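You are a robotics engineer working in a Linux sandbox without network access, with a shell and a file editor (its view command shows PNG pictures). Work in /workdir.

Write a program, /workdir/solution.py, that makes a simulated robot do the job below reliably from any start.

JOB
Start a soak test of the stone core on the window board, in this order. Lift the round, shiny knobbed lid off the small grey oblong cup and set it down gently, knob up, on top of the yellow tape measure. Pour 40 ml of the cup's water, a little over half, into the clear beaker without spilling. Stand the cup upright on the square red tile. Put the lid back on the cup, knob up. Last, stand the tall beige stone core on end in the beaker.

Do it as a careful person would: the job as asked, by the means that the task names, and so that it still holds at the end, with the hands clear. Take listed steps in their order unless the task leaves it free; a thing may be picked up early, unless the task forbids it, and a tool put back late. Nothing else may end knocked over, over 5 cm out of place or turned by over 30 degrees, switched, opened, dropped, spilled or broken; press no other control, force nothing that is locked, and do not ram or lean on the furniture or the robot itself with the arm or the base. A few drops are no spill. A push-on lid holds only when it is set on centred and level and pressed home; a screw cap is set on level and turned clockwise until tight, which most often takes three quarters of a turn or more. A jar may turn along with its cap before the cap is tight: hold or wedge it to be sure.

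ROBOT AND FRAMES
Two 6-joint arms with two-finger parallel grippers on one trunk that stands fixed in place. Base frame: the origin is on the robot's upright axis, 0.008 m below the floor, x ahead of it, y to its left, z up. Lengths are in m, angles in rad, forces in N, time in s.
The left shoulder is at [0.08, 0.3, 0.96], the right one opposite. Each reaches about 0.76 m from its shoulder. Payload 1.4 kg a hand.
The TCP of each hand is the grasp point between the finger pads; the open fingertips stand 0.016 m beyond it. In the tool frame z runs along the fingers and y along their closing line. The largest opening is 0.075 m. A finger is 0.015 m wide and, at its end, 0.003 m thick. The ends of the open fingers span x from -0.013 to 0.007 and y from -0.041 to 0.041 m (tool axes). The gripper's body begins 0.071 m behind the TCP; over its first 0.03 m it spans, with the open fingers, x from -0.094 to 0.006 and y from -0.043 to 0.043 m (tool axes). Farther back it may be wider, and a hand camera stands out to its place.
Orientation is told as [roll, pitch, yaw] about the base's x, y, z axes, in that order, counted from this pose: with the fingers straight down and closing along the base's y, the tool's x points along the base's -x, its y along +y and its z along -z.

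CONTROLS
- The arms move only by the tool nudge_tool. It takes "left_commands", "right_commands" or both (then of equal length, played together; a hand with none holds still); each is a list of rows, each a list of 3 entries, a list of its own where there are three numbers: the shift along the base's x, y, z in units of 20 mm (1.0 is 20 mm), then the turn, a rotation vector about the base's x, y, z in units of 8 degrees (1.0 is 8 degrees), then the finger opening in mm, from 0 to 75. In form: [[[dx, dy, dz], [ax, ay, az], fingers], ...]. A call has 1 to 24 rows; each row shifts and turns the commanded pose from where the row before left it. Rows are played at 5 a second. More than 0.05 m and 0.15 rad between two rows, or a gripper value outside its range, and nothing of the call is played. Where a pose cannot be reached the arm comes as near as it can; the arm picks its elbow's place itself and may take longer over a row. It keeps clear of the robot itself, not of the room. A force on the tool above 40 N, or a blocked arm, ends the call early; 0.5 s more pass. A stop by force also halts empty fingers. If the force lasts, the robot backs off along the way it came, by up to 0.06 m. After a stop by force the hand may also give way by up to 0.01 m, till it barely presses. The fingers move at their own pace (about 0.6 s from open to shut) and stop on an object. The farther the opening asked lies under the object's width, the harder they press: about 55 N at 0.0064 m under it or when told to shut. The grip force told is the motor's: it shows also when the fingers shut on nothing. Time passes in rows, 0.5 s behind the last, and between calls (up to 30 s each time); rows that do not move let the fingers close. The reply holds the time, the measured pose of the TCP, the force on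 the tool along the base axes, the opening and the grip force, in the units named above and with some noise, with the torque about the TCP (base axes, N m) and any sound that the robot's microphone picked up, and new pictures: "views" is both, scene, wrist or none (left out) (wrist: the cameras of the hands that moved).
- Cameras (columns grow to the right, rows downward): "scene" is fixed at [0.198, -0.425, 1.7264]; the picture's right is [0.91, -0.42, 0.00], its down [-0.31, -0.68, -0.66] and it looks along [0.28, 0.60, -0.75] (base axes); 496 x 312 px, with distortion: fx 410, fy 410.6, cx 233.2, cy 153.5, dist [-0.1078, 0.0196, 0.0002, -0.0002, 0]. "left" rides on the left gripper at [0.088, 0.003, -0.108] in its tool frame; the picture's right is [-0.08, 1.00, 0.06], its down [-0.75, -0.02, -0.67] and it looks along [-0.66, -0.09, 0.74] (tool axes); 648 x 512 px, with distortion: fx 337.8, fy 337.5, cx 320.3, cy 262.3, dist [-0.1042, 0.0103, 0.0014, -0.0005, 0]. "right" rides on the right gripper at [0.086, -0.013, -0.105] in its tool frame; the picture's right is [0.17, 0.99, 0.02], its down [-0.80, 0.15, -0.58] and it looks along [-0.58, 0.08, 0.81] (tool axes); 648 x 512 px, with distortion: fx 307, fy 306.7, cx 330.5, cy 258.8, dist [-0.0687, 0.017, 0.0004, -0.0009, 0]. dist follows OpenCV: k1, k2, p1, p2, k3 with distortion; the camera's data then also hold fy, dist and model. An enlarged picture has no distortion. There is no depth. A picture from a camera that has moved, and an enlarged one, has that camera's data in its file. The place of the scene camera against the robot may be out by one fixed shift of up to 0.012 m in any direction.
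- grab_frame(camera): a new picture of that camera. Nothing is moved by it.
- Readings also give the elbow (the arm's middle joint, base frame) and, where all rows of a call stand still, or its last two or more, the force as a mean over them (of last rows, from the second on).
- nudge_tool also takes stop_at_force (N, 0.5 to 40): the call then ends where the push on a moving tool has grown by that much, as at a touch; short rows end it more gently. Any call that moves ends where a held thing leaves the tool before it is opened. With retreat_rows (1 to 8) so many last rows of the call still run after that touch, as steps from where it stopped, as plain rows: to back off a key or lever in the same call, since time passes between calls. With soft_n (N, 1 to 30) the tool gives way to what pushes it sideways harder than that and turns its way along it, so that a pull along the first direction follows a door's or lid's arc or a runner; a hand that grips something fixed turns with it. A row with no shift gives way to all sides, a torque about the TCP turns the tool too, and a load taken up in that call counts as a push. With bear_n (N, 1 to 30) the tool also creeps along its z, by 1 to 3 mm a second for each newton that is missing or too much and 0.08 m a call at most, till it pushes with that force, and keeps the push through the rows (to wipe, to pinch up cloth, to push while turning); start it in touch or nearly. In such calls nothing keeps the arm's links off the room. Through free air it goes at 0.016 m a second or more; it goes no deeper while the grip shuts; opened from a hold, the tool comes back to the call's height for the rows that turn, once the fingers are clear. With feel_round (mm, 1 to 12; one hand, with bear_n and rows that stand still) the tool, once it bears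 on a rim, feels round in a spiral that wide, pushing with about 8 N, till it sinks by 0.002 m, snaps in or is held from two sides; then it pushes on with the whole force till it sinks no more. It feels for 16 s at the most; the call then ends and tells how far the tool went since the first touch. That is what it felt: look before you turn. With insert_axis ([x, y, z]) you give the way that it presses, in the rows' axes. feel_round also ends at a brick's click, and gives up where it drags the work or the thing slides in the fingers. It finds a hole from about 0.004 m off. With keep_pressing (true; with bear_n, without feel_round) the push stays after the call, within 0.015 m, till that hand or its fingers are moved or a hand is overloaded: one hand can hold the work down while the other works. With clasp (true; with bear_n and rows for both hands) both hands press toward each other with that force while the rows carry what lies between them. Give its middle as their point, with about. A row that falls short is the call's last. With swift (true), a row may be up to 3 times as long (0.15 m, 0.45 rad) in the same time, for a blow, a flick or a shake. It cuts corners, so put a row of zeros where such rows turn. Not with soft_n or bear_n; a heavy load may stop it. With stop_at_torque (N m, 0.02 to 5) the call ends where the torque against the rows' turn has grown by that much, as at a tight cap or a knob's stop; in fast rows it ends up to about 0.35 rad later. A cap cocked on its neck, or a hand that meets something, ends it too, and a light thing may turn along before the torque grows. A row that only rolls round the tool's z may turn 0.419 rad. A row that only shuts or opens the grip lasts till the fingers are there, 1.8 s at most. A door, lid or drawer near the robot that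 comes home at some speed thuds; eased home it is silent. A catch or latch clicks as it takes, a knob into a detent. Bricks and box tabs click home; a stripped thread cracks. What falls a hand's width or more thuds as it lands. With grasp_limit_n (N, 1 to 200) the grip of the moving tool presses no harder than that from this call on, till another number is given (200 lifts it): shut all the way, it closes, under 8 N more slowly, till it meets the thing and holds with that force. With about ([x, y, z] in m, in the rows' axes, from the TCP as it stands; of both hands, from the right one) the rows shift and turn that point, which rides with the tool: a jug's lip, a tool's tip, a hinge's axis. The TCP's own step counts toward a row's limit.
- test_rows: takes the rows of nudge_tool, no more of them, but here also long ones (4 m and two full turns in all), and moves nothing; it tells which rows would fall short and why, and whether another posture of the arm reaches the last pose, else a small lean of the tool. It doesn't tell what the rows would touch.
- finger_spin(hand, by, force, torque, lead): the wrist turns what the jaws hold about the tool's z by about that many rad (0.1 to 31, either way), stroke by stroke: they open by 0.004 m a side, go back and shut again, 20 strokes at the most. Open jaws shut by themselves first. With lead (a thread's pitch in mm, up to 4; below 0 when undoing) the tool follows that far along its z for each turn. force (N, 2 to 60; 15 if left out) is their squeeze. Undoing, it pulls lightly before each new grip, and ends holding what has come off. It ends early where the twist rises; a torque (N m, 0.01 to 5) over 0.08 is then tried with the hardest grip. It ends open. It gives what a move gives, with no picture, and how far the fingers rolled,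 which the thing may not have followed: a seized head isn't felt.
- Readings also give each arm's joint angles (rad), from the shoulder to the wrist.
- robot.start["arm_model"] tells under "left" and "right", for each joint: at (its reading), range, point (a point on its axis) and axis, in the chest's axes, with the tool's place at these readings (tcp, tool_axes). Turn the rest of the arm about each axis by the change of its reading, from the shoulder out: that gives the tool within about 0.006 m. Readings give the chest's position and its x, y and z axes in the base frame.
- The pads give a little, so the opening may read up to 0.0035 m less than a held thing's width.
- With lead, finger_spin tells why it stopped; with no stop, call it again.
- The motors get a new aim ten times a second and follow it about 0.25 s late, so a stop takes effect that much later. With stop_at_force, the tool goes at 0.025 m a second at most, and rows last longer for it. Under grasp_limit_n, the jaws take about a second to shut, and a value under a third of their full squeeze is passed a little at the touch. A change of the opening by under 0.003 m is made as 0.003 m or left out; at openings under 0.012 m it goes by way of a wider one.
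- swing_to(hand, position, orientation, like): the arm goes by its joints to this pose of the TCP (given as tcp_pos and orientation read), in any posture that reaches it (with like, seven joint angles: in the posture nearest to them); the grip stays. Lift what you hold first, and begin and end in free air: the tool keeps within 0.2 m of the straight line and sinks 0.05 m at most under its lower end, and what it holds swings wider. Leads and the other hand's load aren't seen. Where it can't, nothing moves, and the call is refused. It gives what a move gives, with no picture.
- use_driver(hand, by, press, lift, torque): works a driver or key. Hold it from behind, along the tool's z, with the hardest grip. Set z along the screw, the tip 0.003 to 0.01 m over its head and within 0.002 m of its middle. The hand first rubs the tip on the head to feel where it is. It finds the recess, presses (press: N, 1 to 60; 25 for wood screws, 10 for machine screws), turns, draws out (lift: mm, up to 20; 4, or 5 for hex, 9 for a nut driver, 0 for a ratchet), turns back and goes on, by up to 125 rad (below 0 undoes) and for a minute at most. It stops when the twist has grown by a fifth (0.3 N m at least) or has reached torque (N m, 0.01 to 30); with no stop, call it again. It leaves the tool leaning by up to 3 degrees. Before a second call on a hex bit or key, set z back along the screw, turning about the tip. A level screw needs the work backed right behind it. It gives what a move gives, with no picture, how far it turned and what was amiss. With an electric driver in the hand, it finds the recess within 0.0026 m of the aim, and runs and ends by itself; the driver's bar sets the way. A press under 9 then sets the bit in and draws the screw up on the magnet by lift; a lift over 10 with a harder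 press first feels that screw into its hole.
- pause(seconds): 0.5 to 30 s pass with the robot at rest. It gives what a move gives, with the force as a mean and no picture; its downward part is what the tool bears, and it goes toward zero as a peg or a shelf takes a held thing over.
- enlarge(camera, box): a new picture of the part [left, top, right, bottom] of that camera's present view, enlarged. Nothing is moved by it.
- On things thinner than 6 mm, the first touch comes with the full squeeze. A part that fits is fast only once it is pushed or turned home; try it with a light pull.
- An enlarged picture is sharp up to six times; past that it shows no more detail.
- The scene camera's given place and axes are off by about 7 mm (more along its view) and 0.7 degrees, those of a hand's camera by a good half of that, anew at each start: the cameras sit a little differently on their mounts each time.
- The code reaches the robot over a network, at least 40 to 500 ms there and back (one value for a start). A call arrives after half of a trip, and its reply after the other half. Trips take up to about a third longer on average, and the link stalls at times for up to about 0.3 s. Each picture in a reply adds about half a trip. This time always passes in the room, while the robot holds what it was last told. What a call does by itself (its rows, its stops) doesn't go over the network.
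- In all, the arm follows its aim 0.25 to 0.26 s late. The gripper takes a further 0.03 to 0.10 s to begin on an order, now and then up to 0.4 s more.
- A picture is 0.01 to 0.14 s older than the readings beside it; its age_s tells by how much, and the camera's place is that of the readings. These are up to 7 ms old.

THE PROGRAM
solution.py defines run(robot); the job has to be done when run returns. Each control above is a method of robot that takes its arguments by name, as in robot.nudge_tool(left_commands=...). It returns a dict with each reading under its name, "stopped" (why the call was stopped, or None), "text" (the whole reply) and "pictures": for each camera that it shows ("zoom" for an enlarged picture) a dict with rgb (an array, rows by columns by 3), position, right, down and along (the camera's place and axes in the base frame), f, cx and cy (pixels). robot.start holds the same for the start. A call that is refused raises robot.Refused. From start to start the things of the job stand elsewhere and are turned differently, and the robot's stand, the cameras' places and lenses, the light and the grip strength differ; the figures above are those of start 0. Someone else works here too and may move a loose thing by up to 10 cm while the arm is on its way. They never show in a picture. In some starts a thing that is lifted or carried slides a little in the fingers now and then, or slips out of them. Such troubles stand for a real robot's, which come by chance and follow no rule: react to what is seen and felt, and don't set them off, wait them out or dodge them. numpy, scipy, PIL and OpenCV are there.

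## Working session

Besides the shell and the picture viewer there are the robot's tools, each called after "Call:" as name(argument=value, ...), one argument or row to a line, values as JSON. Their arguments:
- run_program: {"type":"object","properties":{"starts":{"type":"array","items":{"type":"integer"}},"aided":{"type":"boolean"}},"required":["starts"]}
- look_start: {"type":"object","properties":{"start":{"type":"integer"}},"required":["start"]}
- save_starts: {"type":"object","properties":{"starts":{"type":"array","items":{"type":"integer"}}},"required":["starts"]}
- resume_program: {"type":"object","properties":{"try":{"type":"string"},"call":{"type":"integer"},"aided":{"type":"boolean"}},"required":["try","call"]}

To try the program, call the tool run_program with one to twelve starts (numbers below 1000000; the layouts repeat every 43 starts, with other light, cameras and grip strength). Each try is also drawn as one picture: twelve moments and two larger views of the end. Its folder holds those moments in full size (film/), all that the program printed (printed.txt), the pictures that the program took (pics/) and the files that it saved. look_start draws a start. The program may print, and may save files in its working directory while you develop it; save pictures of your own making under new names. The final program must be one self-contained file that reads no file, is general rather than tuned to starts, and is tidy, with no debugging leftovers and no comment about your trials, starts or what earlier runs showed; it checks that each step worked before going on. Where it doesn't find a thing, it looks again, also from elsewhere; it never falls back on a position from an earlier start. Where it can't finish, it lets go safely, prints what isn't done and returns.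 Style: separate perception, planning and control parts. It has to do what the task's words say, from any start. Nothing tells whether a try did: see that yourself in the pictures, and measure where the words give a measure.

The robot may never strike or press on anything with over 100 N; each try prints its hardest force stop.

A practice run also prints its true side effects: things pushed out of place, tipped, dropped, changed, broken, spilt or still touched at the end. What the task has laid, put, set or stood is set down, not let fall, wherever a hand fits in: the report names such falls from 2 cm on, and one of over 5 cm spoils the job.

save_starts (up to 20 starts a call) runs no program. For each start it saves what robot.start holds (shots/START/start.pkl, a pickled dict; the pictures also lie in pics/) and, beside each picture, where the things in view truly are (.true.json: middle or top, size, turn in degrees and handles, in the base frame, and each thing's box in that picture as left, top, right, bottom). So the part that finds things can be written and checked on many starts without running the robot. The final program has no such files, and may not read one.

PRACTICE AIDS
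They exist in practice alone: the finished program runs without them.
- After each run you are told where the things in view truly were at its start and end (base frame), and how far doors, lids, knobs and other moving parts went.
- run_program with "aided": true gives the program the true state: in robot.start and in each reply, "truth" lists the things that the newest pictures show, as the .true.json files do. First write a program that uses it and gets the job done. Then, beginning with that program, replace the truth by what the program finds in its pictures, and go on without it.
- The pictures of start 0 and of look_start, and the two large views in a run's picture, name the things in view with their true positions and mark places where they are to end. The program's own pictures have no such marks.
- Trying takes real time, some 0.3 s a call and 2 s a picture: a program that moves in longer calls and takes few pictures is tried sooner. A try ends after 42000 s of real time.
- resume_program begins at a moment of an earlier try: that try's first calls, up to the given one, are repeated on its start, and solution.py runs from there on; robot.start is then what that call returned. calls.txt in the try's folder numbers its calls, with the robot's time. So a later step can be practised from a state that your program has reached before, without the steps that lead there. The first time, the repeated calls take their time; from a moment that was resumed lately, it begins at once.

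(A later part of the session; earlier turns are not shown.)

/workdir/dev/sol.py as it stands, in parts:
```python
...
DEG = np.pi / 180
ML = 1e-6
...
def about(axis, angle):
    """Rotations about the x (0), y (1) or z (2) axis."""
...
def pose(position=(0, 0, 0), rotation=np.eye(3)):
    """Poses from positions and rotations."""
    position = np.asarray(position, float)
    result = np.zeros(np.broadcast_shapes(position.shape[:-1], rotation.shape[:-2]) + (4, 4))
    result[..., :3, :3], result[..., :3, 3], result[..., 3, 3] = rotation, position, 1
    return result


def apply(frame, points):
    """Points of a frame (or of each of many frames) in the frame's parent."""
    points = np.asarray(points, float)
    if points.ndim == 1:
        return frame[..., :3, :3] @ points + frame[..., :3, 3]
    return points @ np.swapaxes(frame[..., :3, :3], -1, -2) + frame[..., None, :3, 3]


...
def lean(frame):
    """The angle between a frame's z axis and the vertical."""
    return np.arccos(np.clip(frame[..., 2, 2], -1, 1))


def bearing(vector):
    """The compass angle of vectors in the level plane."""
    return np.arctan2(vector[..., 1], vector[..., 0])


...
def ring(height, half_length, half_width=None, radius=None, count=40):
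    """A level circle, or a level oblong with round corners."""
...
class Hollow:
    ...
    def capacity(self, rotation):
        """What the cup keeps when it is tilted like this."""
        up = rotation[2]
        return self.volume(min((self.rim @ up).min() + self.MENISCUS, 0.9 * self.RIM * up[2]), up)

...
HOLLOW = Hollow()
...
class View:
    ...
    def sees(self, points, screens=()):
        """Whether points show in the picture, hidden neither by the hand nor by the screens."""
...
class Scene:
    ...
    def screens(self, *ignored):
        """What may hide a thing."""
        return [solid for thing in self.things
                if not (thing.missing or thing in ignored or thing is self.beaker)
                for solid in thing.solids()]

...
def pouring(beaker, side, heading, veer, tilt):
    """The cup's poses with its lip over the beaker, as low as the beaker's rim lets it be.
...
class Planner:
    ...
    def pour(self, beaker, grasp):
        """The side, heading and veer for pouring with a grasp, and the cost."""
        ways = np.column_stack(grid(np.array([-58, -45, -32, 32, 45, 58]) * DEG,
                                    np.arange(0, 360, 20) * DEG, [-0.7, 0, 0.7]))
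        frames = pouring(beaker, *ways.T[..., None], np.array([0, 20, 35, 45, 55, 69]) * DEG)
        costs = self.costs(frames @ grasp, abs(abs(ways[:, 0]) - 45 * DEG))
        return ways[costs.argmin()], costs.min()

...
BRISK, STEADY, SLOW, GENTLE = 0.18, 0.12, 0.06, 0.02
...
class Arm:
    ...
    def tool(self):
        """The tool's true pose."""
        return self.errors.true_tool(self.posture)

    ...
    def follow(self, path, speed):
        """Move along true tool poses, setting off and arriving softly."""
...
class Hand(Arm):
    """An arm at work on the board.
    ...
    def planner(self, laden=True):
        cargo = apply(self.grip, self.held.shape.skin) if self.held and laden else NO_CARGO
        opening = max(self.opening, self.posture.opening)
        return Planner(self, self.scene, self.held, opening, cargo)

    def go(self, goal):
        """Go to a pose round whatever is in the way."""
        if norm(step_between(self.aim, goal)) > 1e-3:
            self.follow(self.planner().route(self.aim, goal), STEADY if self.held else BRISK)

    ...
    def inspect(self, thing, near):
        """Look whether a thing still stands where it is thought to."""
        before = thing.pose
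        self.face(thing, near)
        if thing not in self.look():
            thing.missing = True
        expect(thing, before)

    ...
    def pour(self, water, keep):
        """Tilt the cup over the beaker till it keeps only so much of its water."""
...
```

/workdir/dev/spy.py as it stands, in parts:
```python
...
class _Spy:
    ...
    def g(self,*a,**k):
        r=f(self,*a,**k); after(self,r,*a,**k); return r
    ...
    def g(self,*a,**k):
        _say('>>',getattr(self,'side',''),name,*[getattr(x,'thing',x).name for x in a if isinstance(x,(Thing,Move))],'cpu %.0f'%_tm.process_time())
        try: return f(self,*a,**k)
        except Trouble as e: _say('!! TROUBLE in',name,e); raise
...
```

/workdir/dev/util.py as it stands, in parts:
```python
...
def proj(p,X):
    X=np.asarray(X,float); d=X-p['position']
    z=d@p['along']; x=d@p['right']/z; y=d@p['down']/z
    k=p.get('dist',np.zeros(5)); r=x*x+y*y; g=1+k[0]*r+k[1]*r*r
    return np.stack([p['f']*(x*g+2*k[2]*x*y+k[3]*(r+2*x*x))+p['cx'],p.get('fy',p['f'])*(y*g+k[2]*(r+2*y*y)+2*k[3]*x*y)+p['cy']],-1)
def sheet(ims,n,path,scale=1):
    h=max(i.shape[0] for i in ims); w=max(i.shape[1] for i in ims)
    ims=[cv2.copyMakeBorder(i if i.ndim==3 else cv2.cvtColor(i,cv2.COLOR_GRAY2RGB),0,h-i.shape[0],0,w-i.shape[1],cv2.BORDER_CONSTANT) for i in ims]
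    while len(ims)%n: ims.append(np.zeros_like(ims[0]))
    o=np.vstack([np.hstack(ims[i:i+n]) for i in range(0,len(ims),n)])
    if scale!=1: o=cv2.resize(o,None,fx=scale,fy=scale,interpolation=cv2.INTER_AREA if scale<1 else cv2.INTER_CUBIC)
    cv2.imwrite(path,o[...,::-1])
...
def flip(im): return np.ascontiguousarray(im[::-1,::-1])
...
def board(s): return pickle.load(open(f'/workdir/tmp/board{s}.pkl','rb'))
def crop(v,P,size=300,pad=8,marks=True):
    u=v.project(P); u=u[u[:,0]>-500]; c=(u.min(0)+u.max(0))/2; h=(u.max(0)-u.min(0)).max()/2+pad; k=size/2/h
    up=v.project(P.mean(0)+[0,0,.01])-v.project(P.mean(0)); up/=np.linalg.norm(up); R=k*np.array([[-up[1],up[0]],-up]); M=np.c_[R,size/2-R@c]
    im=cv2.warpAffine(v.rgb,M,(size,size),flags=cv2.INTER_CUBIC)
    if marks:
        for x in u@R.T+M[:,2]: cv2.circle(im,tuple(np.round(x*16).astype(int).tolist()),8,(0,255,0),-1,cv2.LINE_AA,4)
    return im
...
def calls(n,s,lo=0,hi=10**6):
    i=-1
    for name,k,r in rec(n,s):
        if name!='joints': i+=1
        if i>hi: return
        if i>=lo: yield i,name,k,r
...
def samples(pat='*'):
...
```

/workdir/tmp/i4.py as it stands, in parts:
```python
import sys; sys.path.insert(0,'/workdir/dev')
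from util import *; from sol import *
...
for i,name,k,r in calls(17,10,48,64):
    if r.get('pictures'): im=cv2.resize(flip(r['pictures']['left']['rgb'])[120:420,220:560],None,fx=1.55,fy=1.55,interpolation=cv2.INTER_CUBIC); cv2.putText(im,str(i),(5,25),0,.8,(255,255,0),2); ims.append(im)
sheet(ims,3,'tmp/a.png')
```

View /workdir/tmp/a.png

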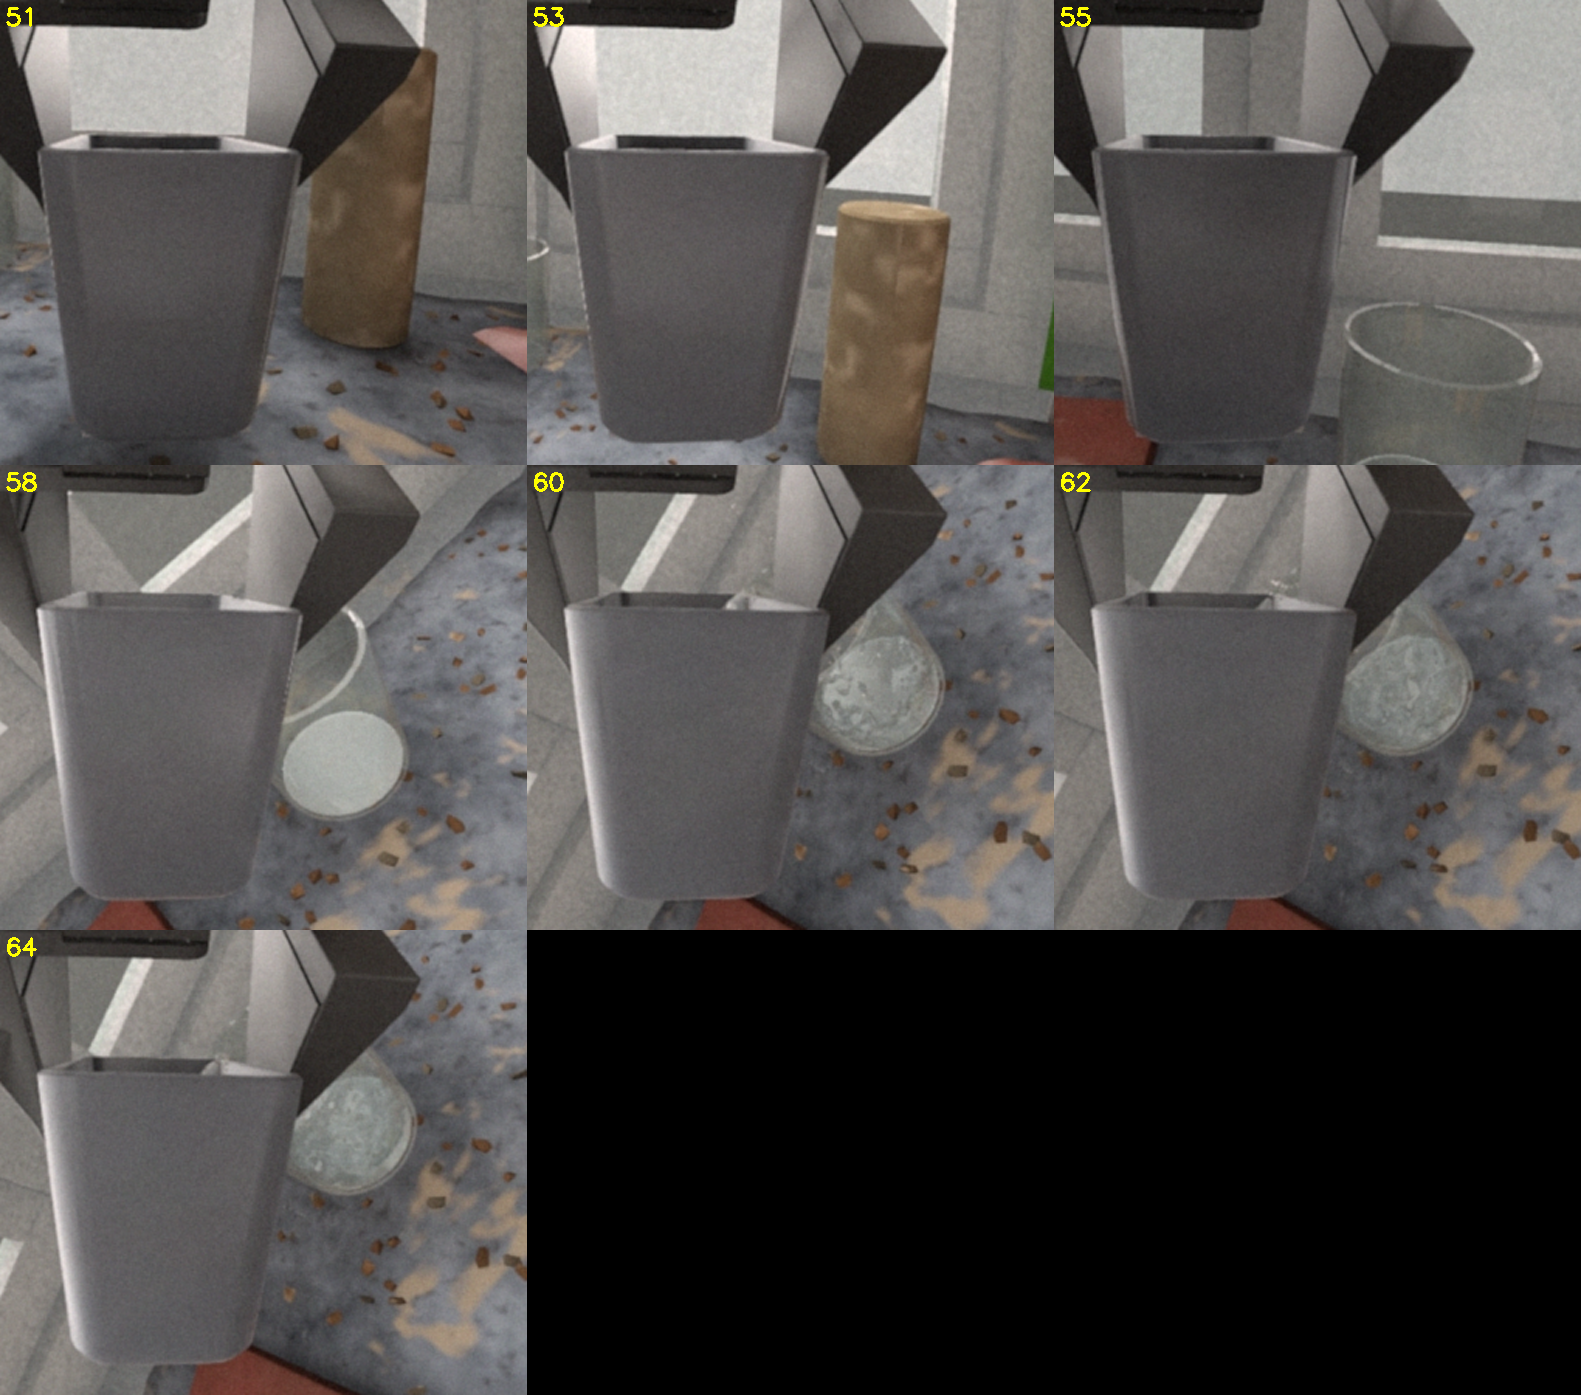

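```bash
cd /workdir && cat > tmp/i5.py <<'EOF'
import sys; sys.path.insert(0,'/workdir/dev')
from util import *; from sol import *
best={}
for name,S,u in samples(sys.argv[1]):
    v=u['view']; b=S.beaker
    if norm(S.core.foot-b.foot)<.015 and not u['held']:
        P=apply(b.pose,ring(.02,.04)); sh=v.sees(P).mean(); d=norm(v.eye-b.foot)
        if sh>.6 and (name not in best or d<best[name][0]): best[name]=(d,v,b,u['n'])
ims=[]
def level(V):
    return brentq(lambda h:np.pi*h*((.0351+.0135*h)**2-.0277**2)-V,0,.08)+.0026
for name,(d,v,b,n) in best.items():
    a=bearing(v.eye-b.foot)+np.r_[np.linspace(-.15,.15,8),np.linspace(1,1.2,5),np.linspace(-1,-1.2,5)]
    P=np.vstack([b.foot+np.c_[.036*np.cos(a),.036*np.sin(a),0*a+level(V*ML)] for V in(0,30,40,50)]+[b.foot+ring(.03,.04,count=4)])
    im=crop(v,P,520,14); cv2.putText(im,'%s %d'%(name,n),(3,20),0,.7,(255,255,0),2); ims.append(im)
sheet(ims,3,'tmp/a.png')
EOF
python3 tmp/i5.py "17_*"
```

```text
(no output)
```

View /workdir/tmp/a.png

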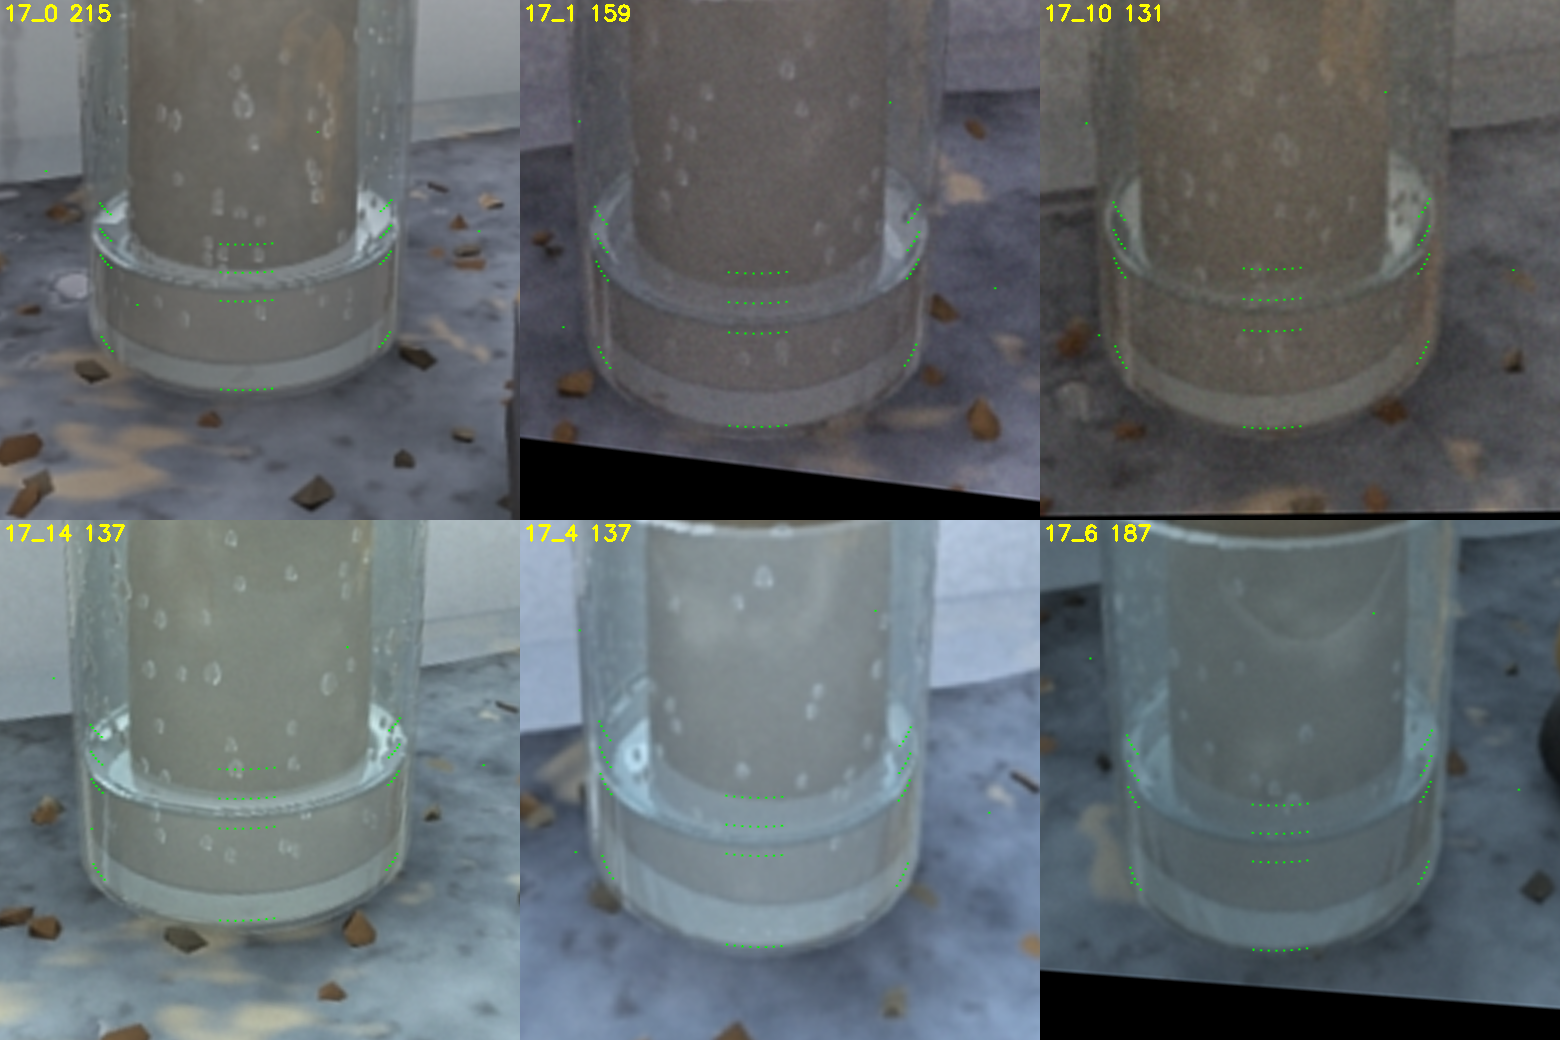

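```bash
cd /workdir && cat > tmp/i6.py <<'EOF'
import sys; sys.path.insert(0,'/workdir/dev')
from util import *; from sol import *
np.set_printoptions(precision=1,suppress=True,linewidth=200)
best={}; poured={}
for name,S,u in samples(sys.argv[1]):
    v=u['view']; b=S.beaker; c=S.cup
    if lean(c.pose)>50*DEG:
        poured[name]=1; down=-c.pose[2,:3]; lip=apply(c.pose,HOLLOW.rim); lip=lip[lip[:,2].argmin()]; h=bearing(c.pose[:3,2]); g=inv(u['grip'][0])
        print(name,u['n'],'tilt %.1f side %.0f heading %.0f (board) cap %.1f'%(lean(c.pose)/DEG,bearing(down)/DEG,(h-bearing(S.board.frame[:3,0]))/DEG,HOLLOW.capacity(c.pose[:3,:3])/ML),'lip',1000*(lip-b.top)@about(2,h),'grasp',1000*g[:3,3],'%.0f'%(180-lean(g)/DEG))
    if name in poured and lean(c.pose)<.2:
        P=apply(b.pose,np.r_[ring(0,.06),ring(0,.11)]); sh=v.sees(P,S.screens()).mean(); d=norm(v.eye-b.foot)-sh*.4
        if (name not in best or d<best[name][0]): best[name]=(d,v,b,u['n'])
ims=[]
for name,(d,v,b,n) in best.items():
    im=crop(v,b.foot+ring(.03,.11),520,0,False); cv2.putText(im,'%s %d'%(name,n),(3,20),0,.7,(255,255,0),2); ims.append(im)
sheet(ims,3,'tmp/a.png')
EOF
python3 tmp/i6.py "17_*"
```

```text
17_0 93 tilt 59.0 side -59 heading -94 (board) cap 43.8 lip [-8.3  2.6 30.8] grasp [-18.6   0.   64.5] 50
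17_0 95 tilt 62.3 side -58 heading -94 (board) cap 32.3 lip [-9.7  1.2 27.6] grasp [-18.6   0.   64.5] 50
17_0 134 tilt 50.6 side -58 heading -94 (board) cap 81.5 lip [-9.8  1.8 36.2] grasp [15.4  0.3 55. ] 50
17_0 136 tilt 59.0 side -58 heading -94 (board) cap 43.4 lip [-9.   0.5 26.6] grasp [15.4  0.3 55. ] 50
17_0 138 tilt 62.4 side -58 heading -94 (board) cap 32.1 lip [-9.6  0.8 23.9] grasp [15.4  0.3 55. ] 50
17_1 90 tilt 59.3 side -58 heading -89 (board) cap 42.4 lip [-9.7  1.2 29.2] grasp [14.7  0.  55.2] 50
17_1 92 tilt 62.7 side -59 heading -91 (board) cap 31.1 lip [-8.9  1.8 26.2] grasp [14.7  0.  55.2] 50
17_10 60 tilt 60.6 side -58 heading -86 (board) cap 37.6 lip [-8.4  0.3 25.7] grasp [-4.   0.  54.7] 40
17_10 62 tilt 59.1 side -59 heading -88 (board) cap 44.0 lip [-6.6  2.6 26.6] grasp [-4.8  0.6 52.7] 40
17_10 64 tilt 63.7 side -58 heading -89 (board) cap 28.1 lip [-11.1  -0.3  25.4] grasp [-8.1  1.6 51.6] 39
17_14 61 tilt 58.7 side -58 heading -103 (board) cap 44.8 lip [-8.7  0.5 31.8] grasp [-1.8  0.  66.7] 40
17_14 63 tilt 62.8 side -59 heading -103 (board) cap 31.0 lip [-8.5  1.6 29.4] grasp [-1.8  0.  66.7] 40
17_4 60 tilt 58.6 side -58 heading -85 (board) cap 45.2 lip [-9.   0.1 31.9] grasp [-19.8   0.   65.8] 40
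17_4 62 tilt 62.5 side -58 heading -85 (board) cap 31.8 lip [-9.5  0.4 28.5] grasp [-19.8   0.   65.8] 40
17_6 93 tilt 58.5 side -59 heading -100 (board) cap 46.1 lip [-8.6 -1.3 34.6] grasp [-3.6  0.7 63.7] 60
17_6 95 tilt 63.0 side -59 heading -99 (board) cap 30.6 lip [-10.7   1.2  30.5] grasp [-2.1  0.3 63.2] 58
```

View /workdir/tmp/a.png

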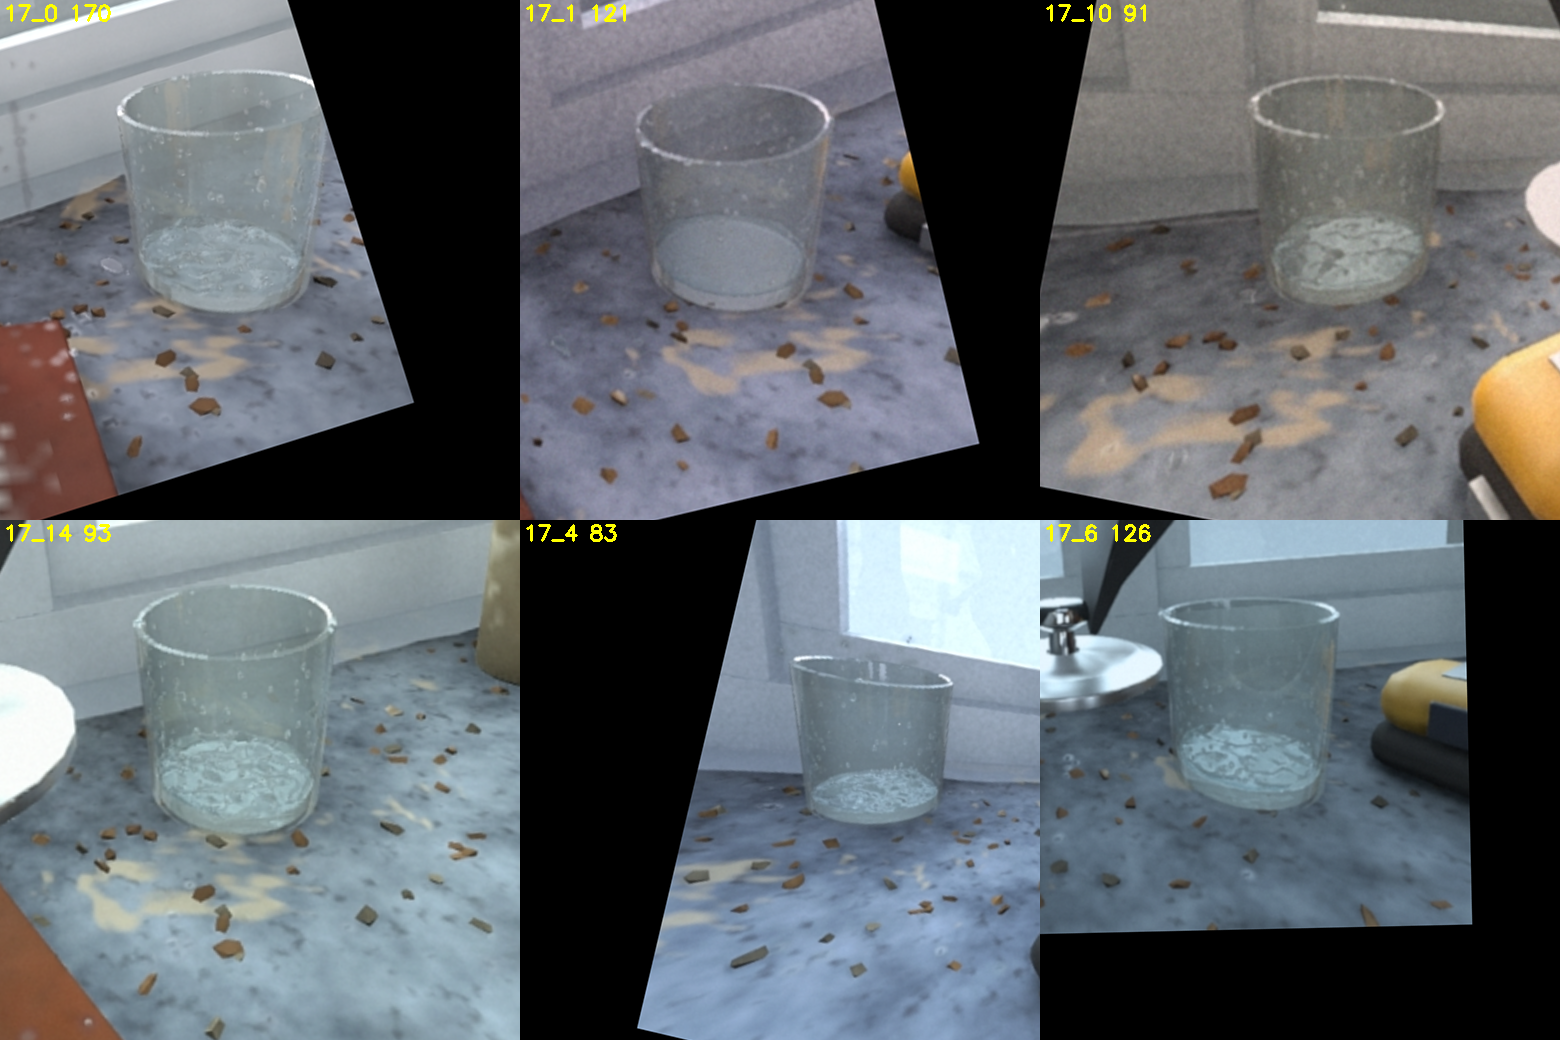

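```bash
cd /workdir && cat > tmp/i7.py <<'EOF'
import sys; sys.path.insert(0,'/workdir/dev')
from util import *; from sol import *
ims=[]
for pat,L in eval(sys.argv[1]).items():
  for name,S,u in samples(pat):
    if u['n'] in L:
        c=S.beaker.foot+S.board.frame[:3,1]*.09
        im=crop(u['view'],c+ring(.03,.11),390,0,False); cv2.putText(im,'%s %d'%(name,u['n']),(3,20),0,.7,(255,255,0),2); ims.append(im)
sheet(ims,4,'tmp/a.png')
EOF
grep -n "look" runs/017_start0/trace.txt | grep -o "\[[0-9]* " | tr -d '[\n'; python3 tmp/i7.py "{'17_10':[58,62,64,68],'17_0':[88,95,99,102,131,134,138,142]}"
```

```text
20 22  27  29  31   34     41    55  57  61  64   70  72   75   77 84  86  88  91    93    95   99   102   109 111   114 116  118   120 122  127  129    131  134  136  138   142    145  151 153  156    158    163   165  167    170  177   179 181 186 188  191  194 200 204 215   217    
```

View /workdir/tmp/a.png

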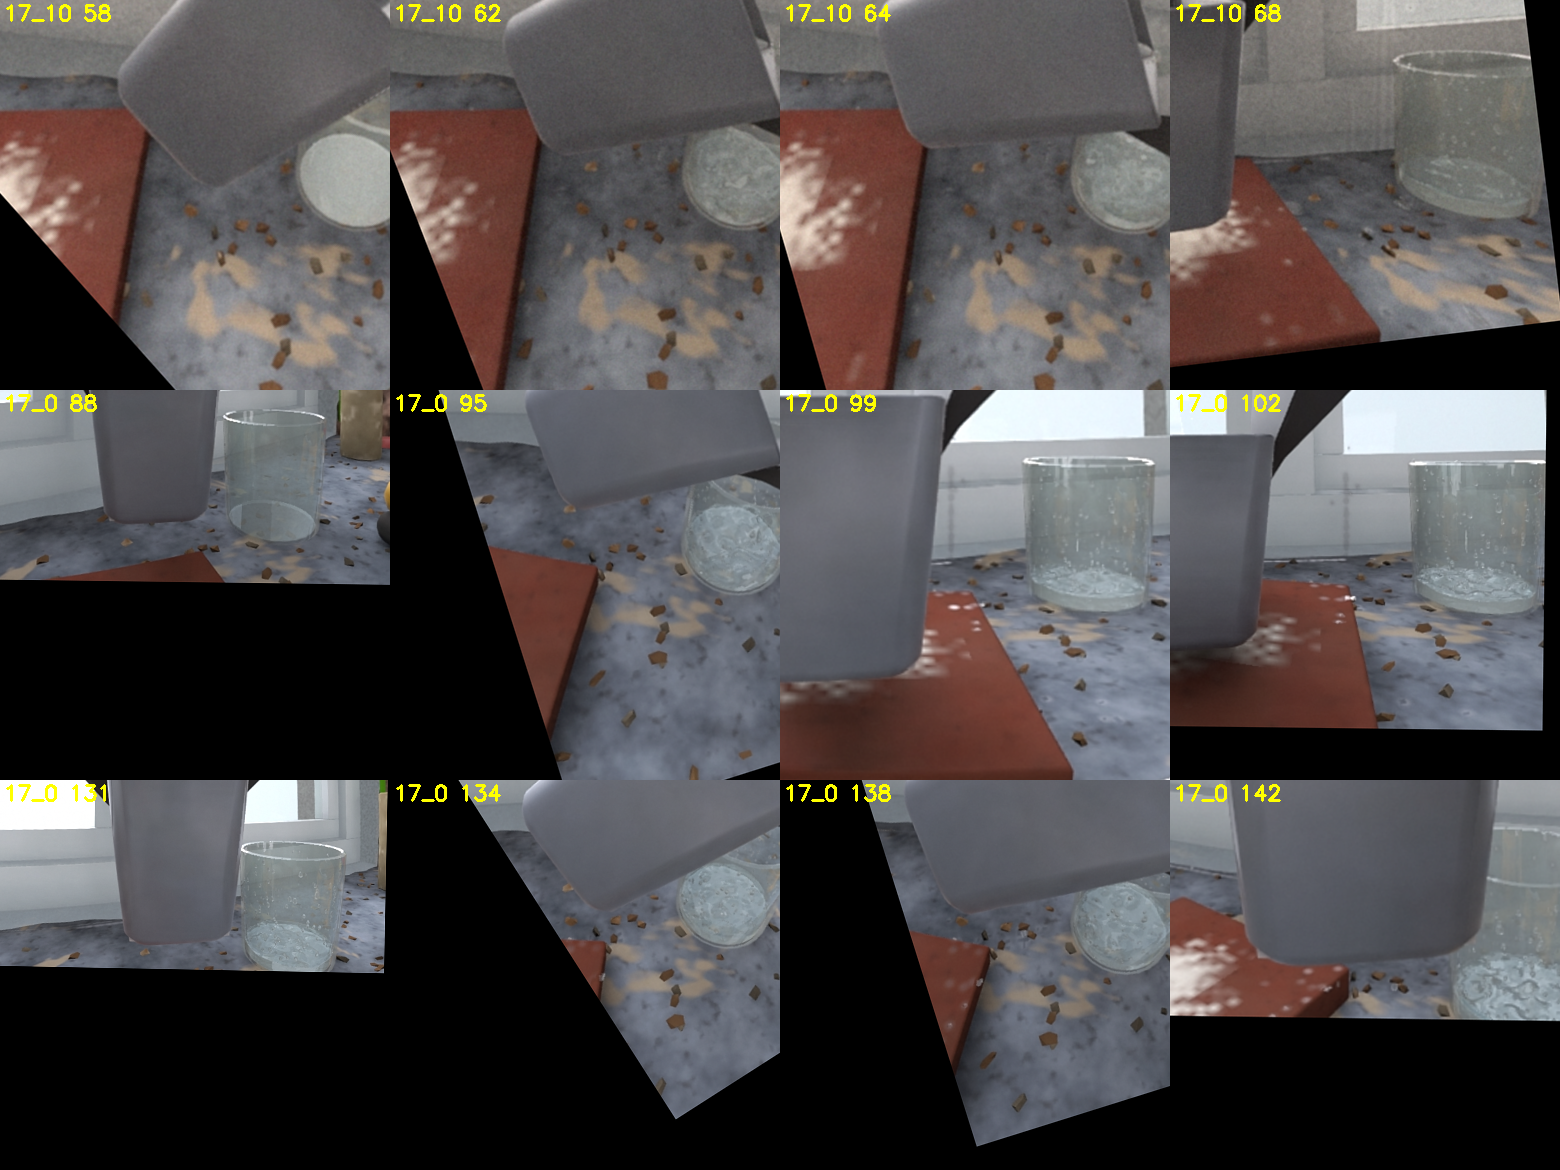

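```bash
cd /workdir; cat dev/rep.py; ls runs/017_start0/film runs/017_start10/film; sed -n 92,100p runs/017_start0/calls.txt; cat > tmp/i8.py <<'EOF'
import sys; sys.path.insert(0,'/workdir/dev')
from util import *; from sol import *
np.set_printoptions(precision=1,suppress=True,linewidth=200)
for i,name,k,r in calls(17,0,97,98):
    if name=='nudge_tool': print(np.array([np.r_[x[0],x[1]] for x in k['left_commands']])*[20,20,20,8,8,8]); print([(t['centre'],t['tilt'],t['yaw']) for t in r['truth'] if t['name']=='gauging cup'])
EOF
python3 tmp/i8.py
```

```text
import sys; sys.path.insert(0,'/workdir/dev')
import util
N,S,LO,HI,FORCE=14,26,43,54,15
def run(robot):
    for i,name,k,_ in util.calls(N,S,LO,HI):
        if name=='joints': continue
        if 'grasp_limit_n' in k: k['grasp_limit_n']=FORCE
        r=getattr(robot,name)(**k)
        t=[t for t in r.get('truth') or [] if t['name']=='gauging cup']
        if name=='nudge_tool': print(i,r['time_s'],r['left_tcp_pos'],r['left_opening'],r['left_grasp_force'],t and (t[0]['centre'],t[0]['tilt']),r['stopped'])
        if r['stopped']: break
runs/017_start0/film:
00_0s.png
01_18s.png
02_46s.png
03_64s.png
04_84s.png
05_105s.png
06_133s.png
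07_157s.png
08_187s.png
09_219s.png
10_273s.png
11_321s.png

runs/017_start10/film:
00_0s.png
01_19s.png
02_31s.png
03_56s.png
04_76s.png
05_89s.png
06_110s.png
07_123s.png
08_149s.png
09_178s.png
10_201s.png
11_232s.png
92 148.7 s nudge_tool
93 148.8 s grab_frame
94 151.0 s nudge_tool
95 151.1 s grab_frame
96 153.1 s pause
97 156.6 s nudge_tool
98 159.5 s nudge_tool
99 159.7 s grab_frame
100 161.7 s nudge_tool
[[-0.6  6.8  6.5 -3.   0.1  0.7]
 [ 2.3  1.2  4.2 -3.8 -0.   0. ]
 [-1.5  4.4 -4.8 -5.1  1.6  0. ]
 [ 1.2  2.5  3.1 -5.7  0.6  0. ]
 [ 1.2  2.1  6.7 -5.5  0.3 -0. ]
 [ 0.2  2.   4.9 -5.5  0.9 -0. ]
 [ 0.2  1.5  4.8 -5.5  0.9 -0.1]
 [ 0.   0.7  3.8 -5.6  0.9 -0.1]
 [ 0.1  0.  -6.3 -5.5  1.2 -0.1]
 [ 0.  -0.2 -3.  -5.5  1.  -0.1]
 [-0.1 -0.5 -3.5 -5.5  1.  -0.1]
 [-0.1 -0.8 -3.5 -4.6  0.8 -0. ]
 [-0.1 -0.7 -2.4 -2.7  0.5 -0. ]
 [-0.1 -0.2 -0.7 -0.9  0.2 -0. ]]
[([0.54, 0.166, 1.01], 0, 138.0)]
[[ -1.9   9.7  -0.7   0.5  -0.1   1.9]
 [ -5.7  15.4  -0.3   0.1   0.    2.7]
 [ -9.6  22.7  -0.5   0.1   0.    4.1]
 [-10.9  22.1  -0.4   0.1   0.    4.2]
 [-12.3  21.4  -0.4   0.1   0.    4.3]
 [-13.6  20.6  -0.4   0.1   0.    4.4]
 [-14.9  19.7  -0.4   0.1   0.    4.5]
 [ -5.2   6.7 -16.4   0.    0.    1.6]
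 [  0.8   0.1 -26.5  -0.1   0.9  -0.1]
 [ -0.   -0.  -12.4  -0.   -0.   -0. ]
 [ -0.   -0.   -4.1  -0.   -0.   -0. ]]
[([0.469, 0.312, 0.958], 0, 165.0)]
```

View /workdir/runs/017_start0/film.png

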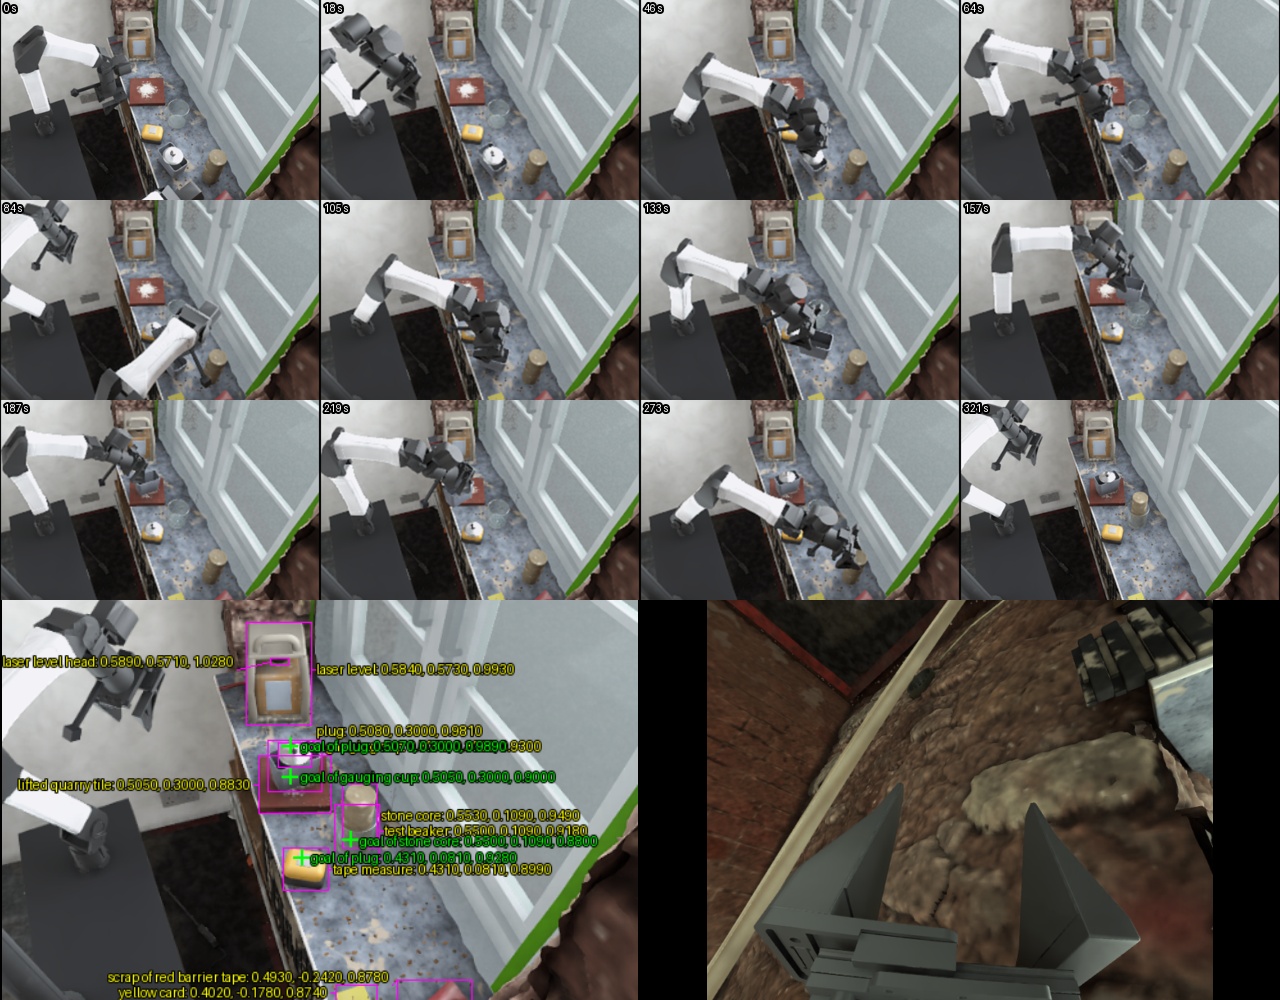

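```bash
cd /workdir && cat > solution.py <<'EOF'
import sys; sys.path.insert(0,'/workdir/dev')
import util, numpy as np, cv2
def run(robot):
    K={i:k for i,name,k,_ in util.calls(17,0,96,98) if name!='joints'}; ims=[]
    def shot(tag):
        im=robot.enlarge(camera='scene',box=[215,100,325,200])['pictures']['zoom']['rgb'].copy(); cv2.putText(im,tag,(3,20),0,.7,(255,255,0),2); ims.append(im)
    shot('end'); robot.pause(seconds=1); shot('paused')
    robot.nudge_tool(**K[97]); shot('back'); robot.pause(seconds=.5); shot('back+')
    robot.nudge_tool(**K[98]); shot('carried'); ims.append(util.flip(robot.grab_frame(camera='left')['pictures']['left']['rgb']))
    util.sheet(ims,3,'/workdir/tmp/a.png',.8)
EOF
```

```text
(no output)
```

Call:
resume_program(
  try="017_start0",
  call=95,
)

```text
start 0: the program ran to its end; ended at 162 s after 10 calls; force stops 0; side effects: small scoop is still touched; picture: runs/018_start0/film.png
truly, at the start (base frame, m): plug middle [0.442, -0.056, 0.961], turned 100.0 degrees; tape measure middle [0.431, 0.08, 0.899], turned 145.0 degrees; gauging cup middle [0.442, -0.056, 0.91], turned 100.0 degrees; test beaker middle [0.55, 0.109, 0.918], turned 87.0 degrees; lifted quarry tile middle [0.505, 0.3, 0.883], turned 157.0 degrees; stone core middle [0.543, -0.148, 0.945], turned -9.0 degrees; yellow card middle [0.402, -0.178, 0.874], its own corners [[0.381, -0.148, 0.873], [0.374, -0.202, 0.873], [0.424, -0.208, 0.873], [0.43, -0.154, 0.873]], 100% lying open; scrap of red barrier tape middle [0.493, -0.242, 0.878], its own corners [[0.414, -0.227, 0.873], [0.421, -0.278, 0.877], [0.572, -0.258, 0.875], [0.567, -0.209, 0.873]], 81% lying open; tape measure hook middle [0.398, 0.103, 0.885], slid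 to -0.0 (shut 0.0, open 0.07); laser level power button middle [0.521, 0.597, 0.915], slid to -0.0 (shut 0.0, open 0.003); laser level middle [0.584, 0.573, 0.993], turned -111.0 degrees; laser level head middle [0.589, 0.571, 1.028], turned to 0.0 degrees (shut 0.0, open 360.0)
truly, at the end (base frame, m): plug middle [0.433, 0.082, 0.938], turned 110.0 degrees; tape measure middle [0.43, 0.08, 0.899], turned 145.0 degrees; gauging cup middle [0.469, 0.311, 0.959], turned 165.0 degrees; test beaker middle [0.55, 0.109, 0.918], turned 87.0 degrees; lifted quarry tile middle [0.505, 0.3, 0.883], turned 157.0 degrees; stone core middle [0.543, -0.148, 0.945], turned -9.0 degrees; laser level middle [0.584, 0.573, 0.993], turned -111.0 degrees; laser level head middle [0.589, 0.571, 1.028], turned to 0.0 degrees (shut 0.0, open 360.0); yellow card middle [0.402, -0.178, 0.874], its own corners [[0.381, -0.148, 0.873], [0.374, -0.202, 0.873], [0.424, -0.208, 0.873], [0.43, -0.154, 0.873]], 100% lying open; scrap of red barrier tape middle [0.493, -0.242, 0.878], its own corners [[0.414, -0.227, 0.873], [0.421, -0.278, 0.877], [0.572, -0.258, 0.875], [0.567, -0.209, 0.873]], 81% lying open
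truly, parts that move: tape measure hook slides from 0 (shut) to 70 (open) mm: -0 at the start, -0 to -0 on the way, -0 at the end; laser level power button slides from 0 (shut) to 3 (open) mm: -0 at the start, -0 to -0 on the way, -0 at the end; laser level head turns from 0 (shut) to 360 (open) degrees: 0 at the start, 0 to 0 on the way, 0 at the end
```

View /workdir/tmp/a.png

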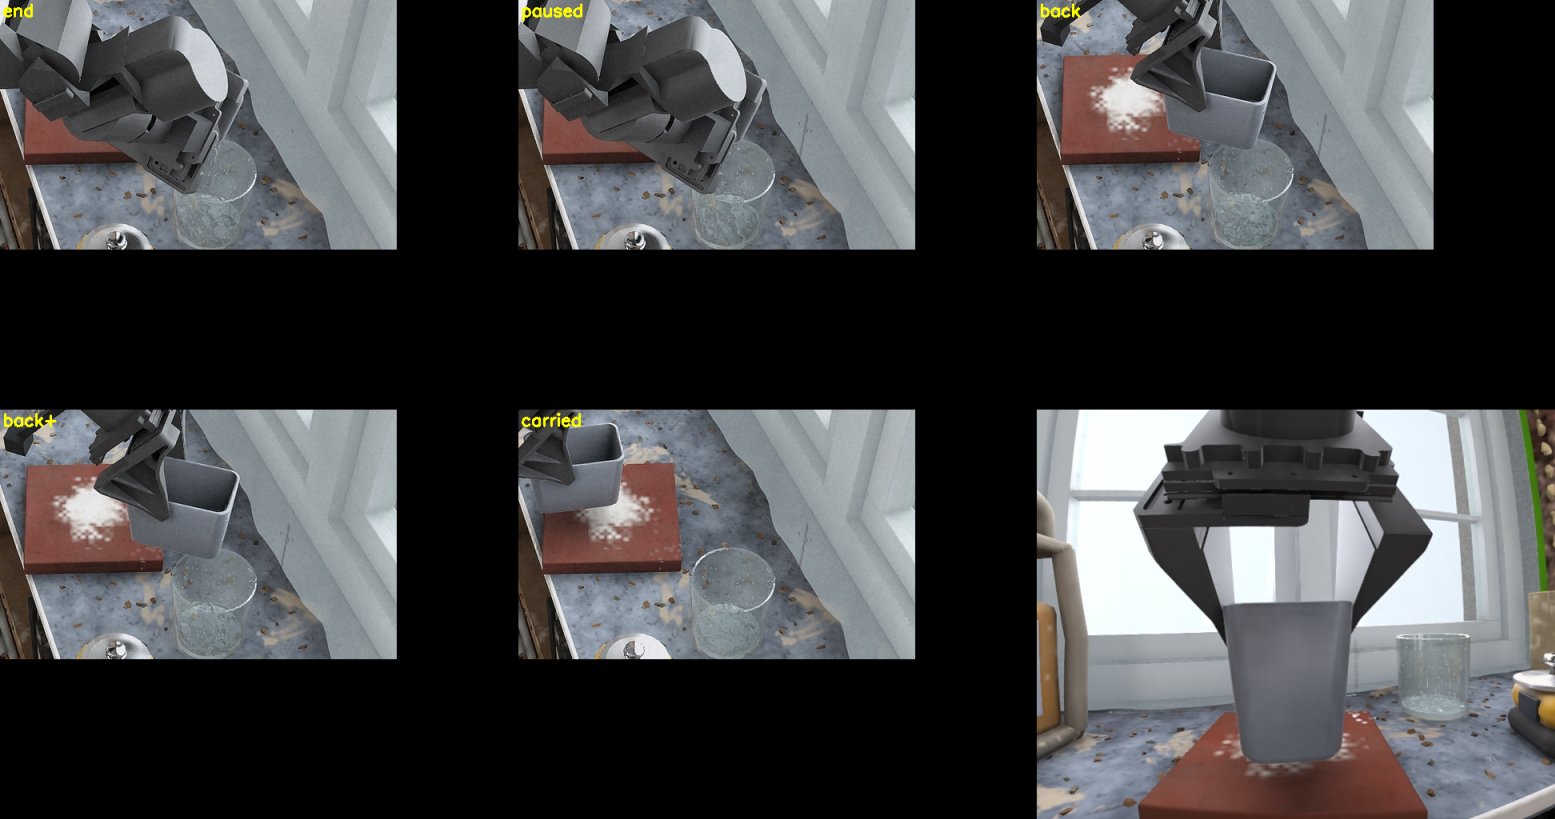

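```bash
cd /workdir && cat > dev/hyb.py <<'EOF'
# replays a recorded run up to call _UPTO with the program's own logic, then goes on live
class _Hybrid:
    def __init__(s,robot):
        f=open('/workdir/runs/%s/rec.pkl'%_TRY,'rb')
        def it():
            while True:
                x=_pk.load(f)
                if x[0]!='joints': yield x
        s.it=it(); s.start=next(s.it)[2]; s.n=0; s.robot=robot; s.Refused=robot.Refused
    def __getattr__(s,name):
        def call(**k):
            s.n+=1
            if s.n>_UPTO: return getattr(s.robot,name)(**k)
            a,b,c=next(s.it); assert a==name,(s.n,a,name); return c
        return call
_run=run
def run(robot): _run(_Hybrid(robot))
EOF
cat > dev/watch.py <<'EOF'
_TRY,_UPTO='017_start0',88
import sys as _sys; _sys.path.insert(0,'/workdir/dev'); import util as _u
_IMS=[]
def _observer(self):
    r=self.robot
    r.swing_to(hand='right',position=[.33,-.15,1.06],orientation=[0,-35*DEG,45*DEG])
    r.swing_to(hand='right',position=[.39,-.04,.935],orientation=[0,-38*DEG,48*DEG])
    p=r.grab_frame(camera='right')['pictures']['right']; u=_u.proj(p,[.55,.135,.945]); _IMS.append(_u.flip(p['rgb']))
    box=[int(u[0]-95),int(u[1]-75),int(u[0]+95),int(u[1]+75)]
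    def shot(tag,n=1):
        for k in range(n):
            im=_u.flip(r.enlarge(camera='right',box=box)['pictures']['zoom']['rgb']); cv2.putText(im,'%s %.1f'%(tag,lean(self.tool@self.grip)/DEG),(3,25),0,.9,(255,0,0),2); _IMS.append(im)
        _pk.dump(_IMS,open('ims.pkl','wb')); _u.sheet(_IMS,4,'/workdir/tmp/a.png',.6)
    return shot
EOF
cat > tmp/x1.py <<'EOF'
def _pour(self, water, keep):
    beaker = self.scene.beaker
    way, cost = self.planner().pour(beaker, inv(self.grip))
    tools=lambda tilts: pouring(beaker, *way, tilts) @ inv(self.grip)
    self.inspect(beaker, tools(0)); shot=_observer(self); self.go(tools(0))
    self.follow(tools(np.linspace(0,46*DEG,12)),STEADY); shot('ready'); a=46
    for b in (53,56,59,62.5):
        self.follow(tools(np.linspace(a,b,6)*DEG),GENTLE); a=b; shot('at'); self.robot.pause(seconds=.5); shot('+1')
    self.robot.pause(seconds=.5); shot('+2');  self.robot.pause(seconds=.5); shot('+3')
    raise SystemError
Hand.pour=_pour
EOF
cat runs/017_start0/solution.py dev/hyb.py dev/watch.py tmp/x1.py > solution.py
```

```text
(no output)
```

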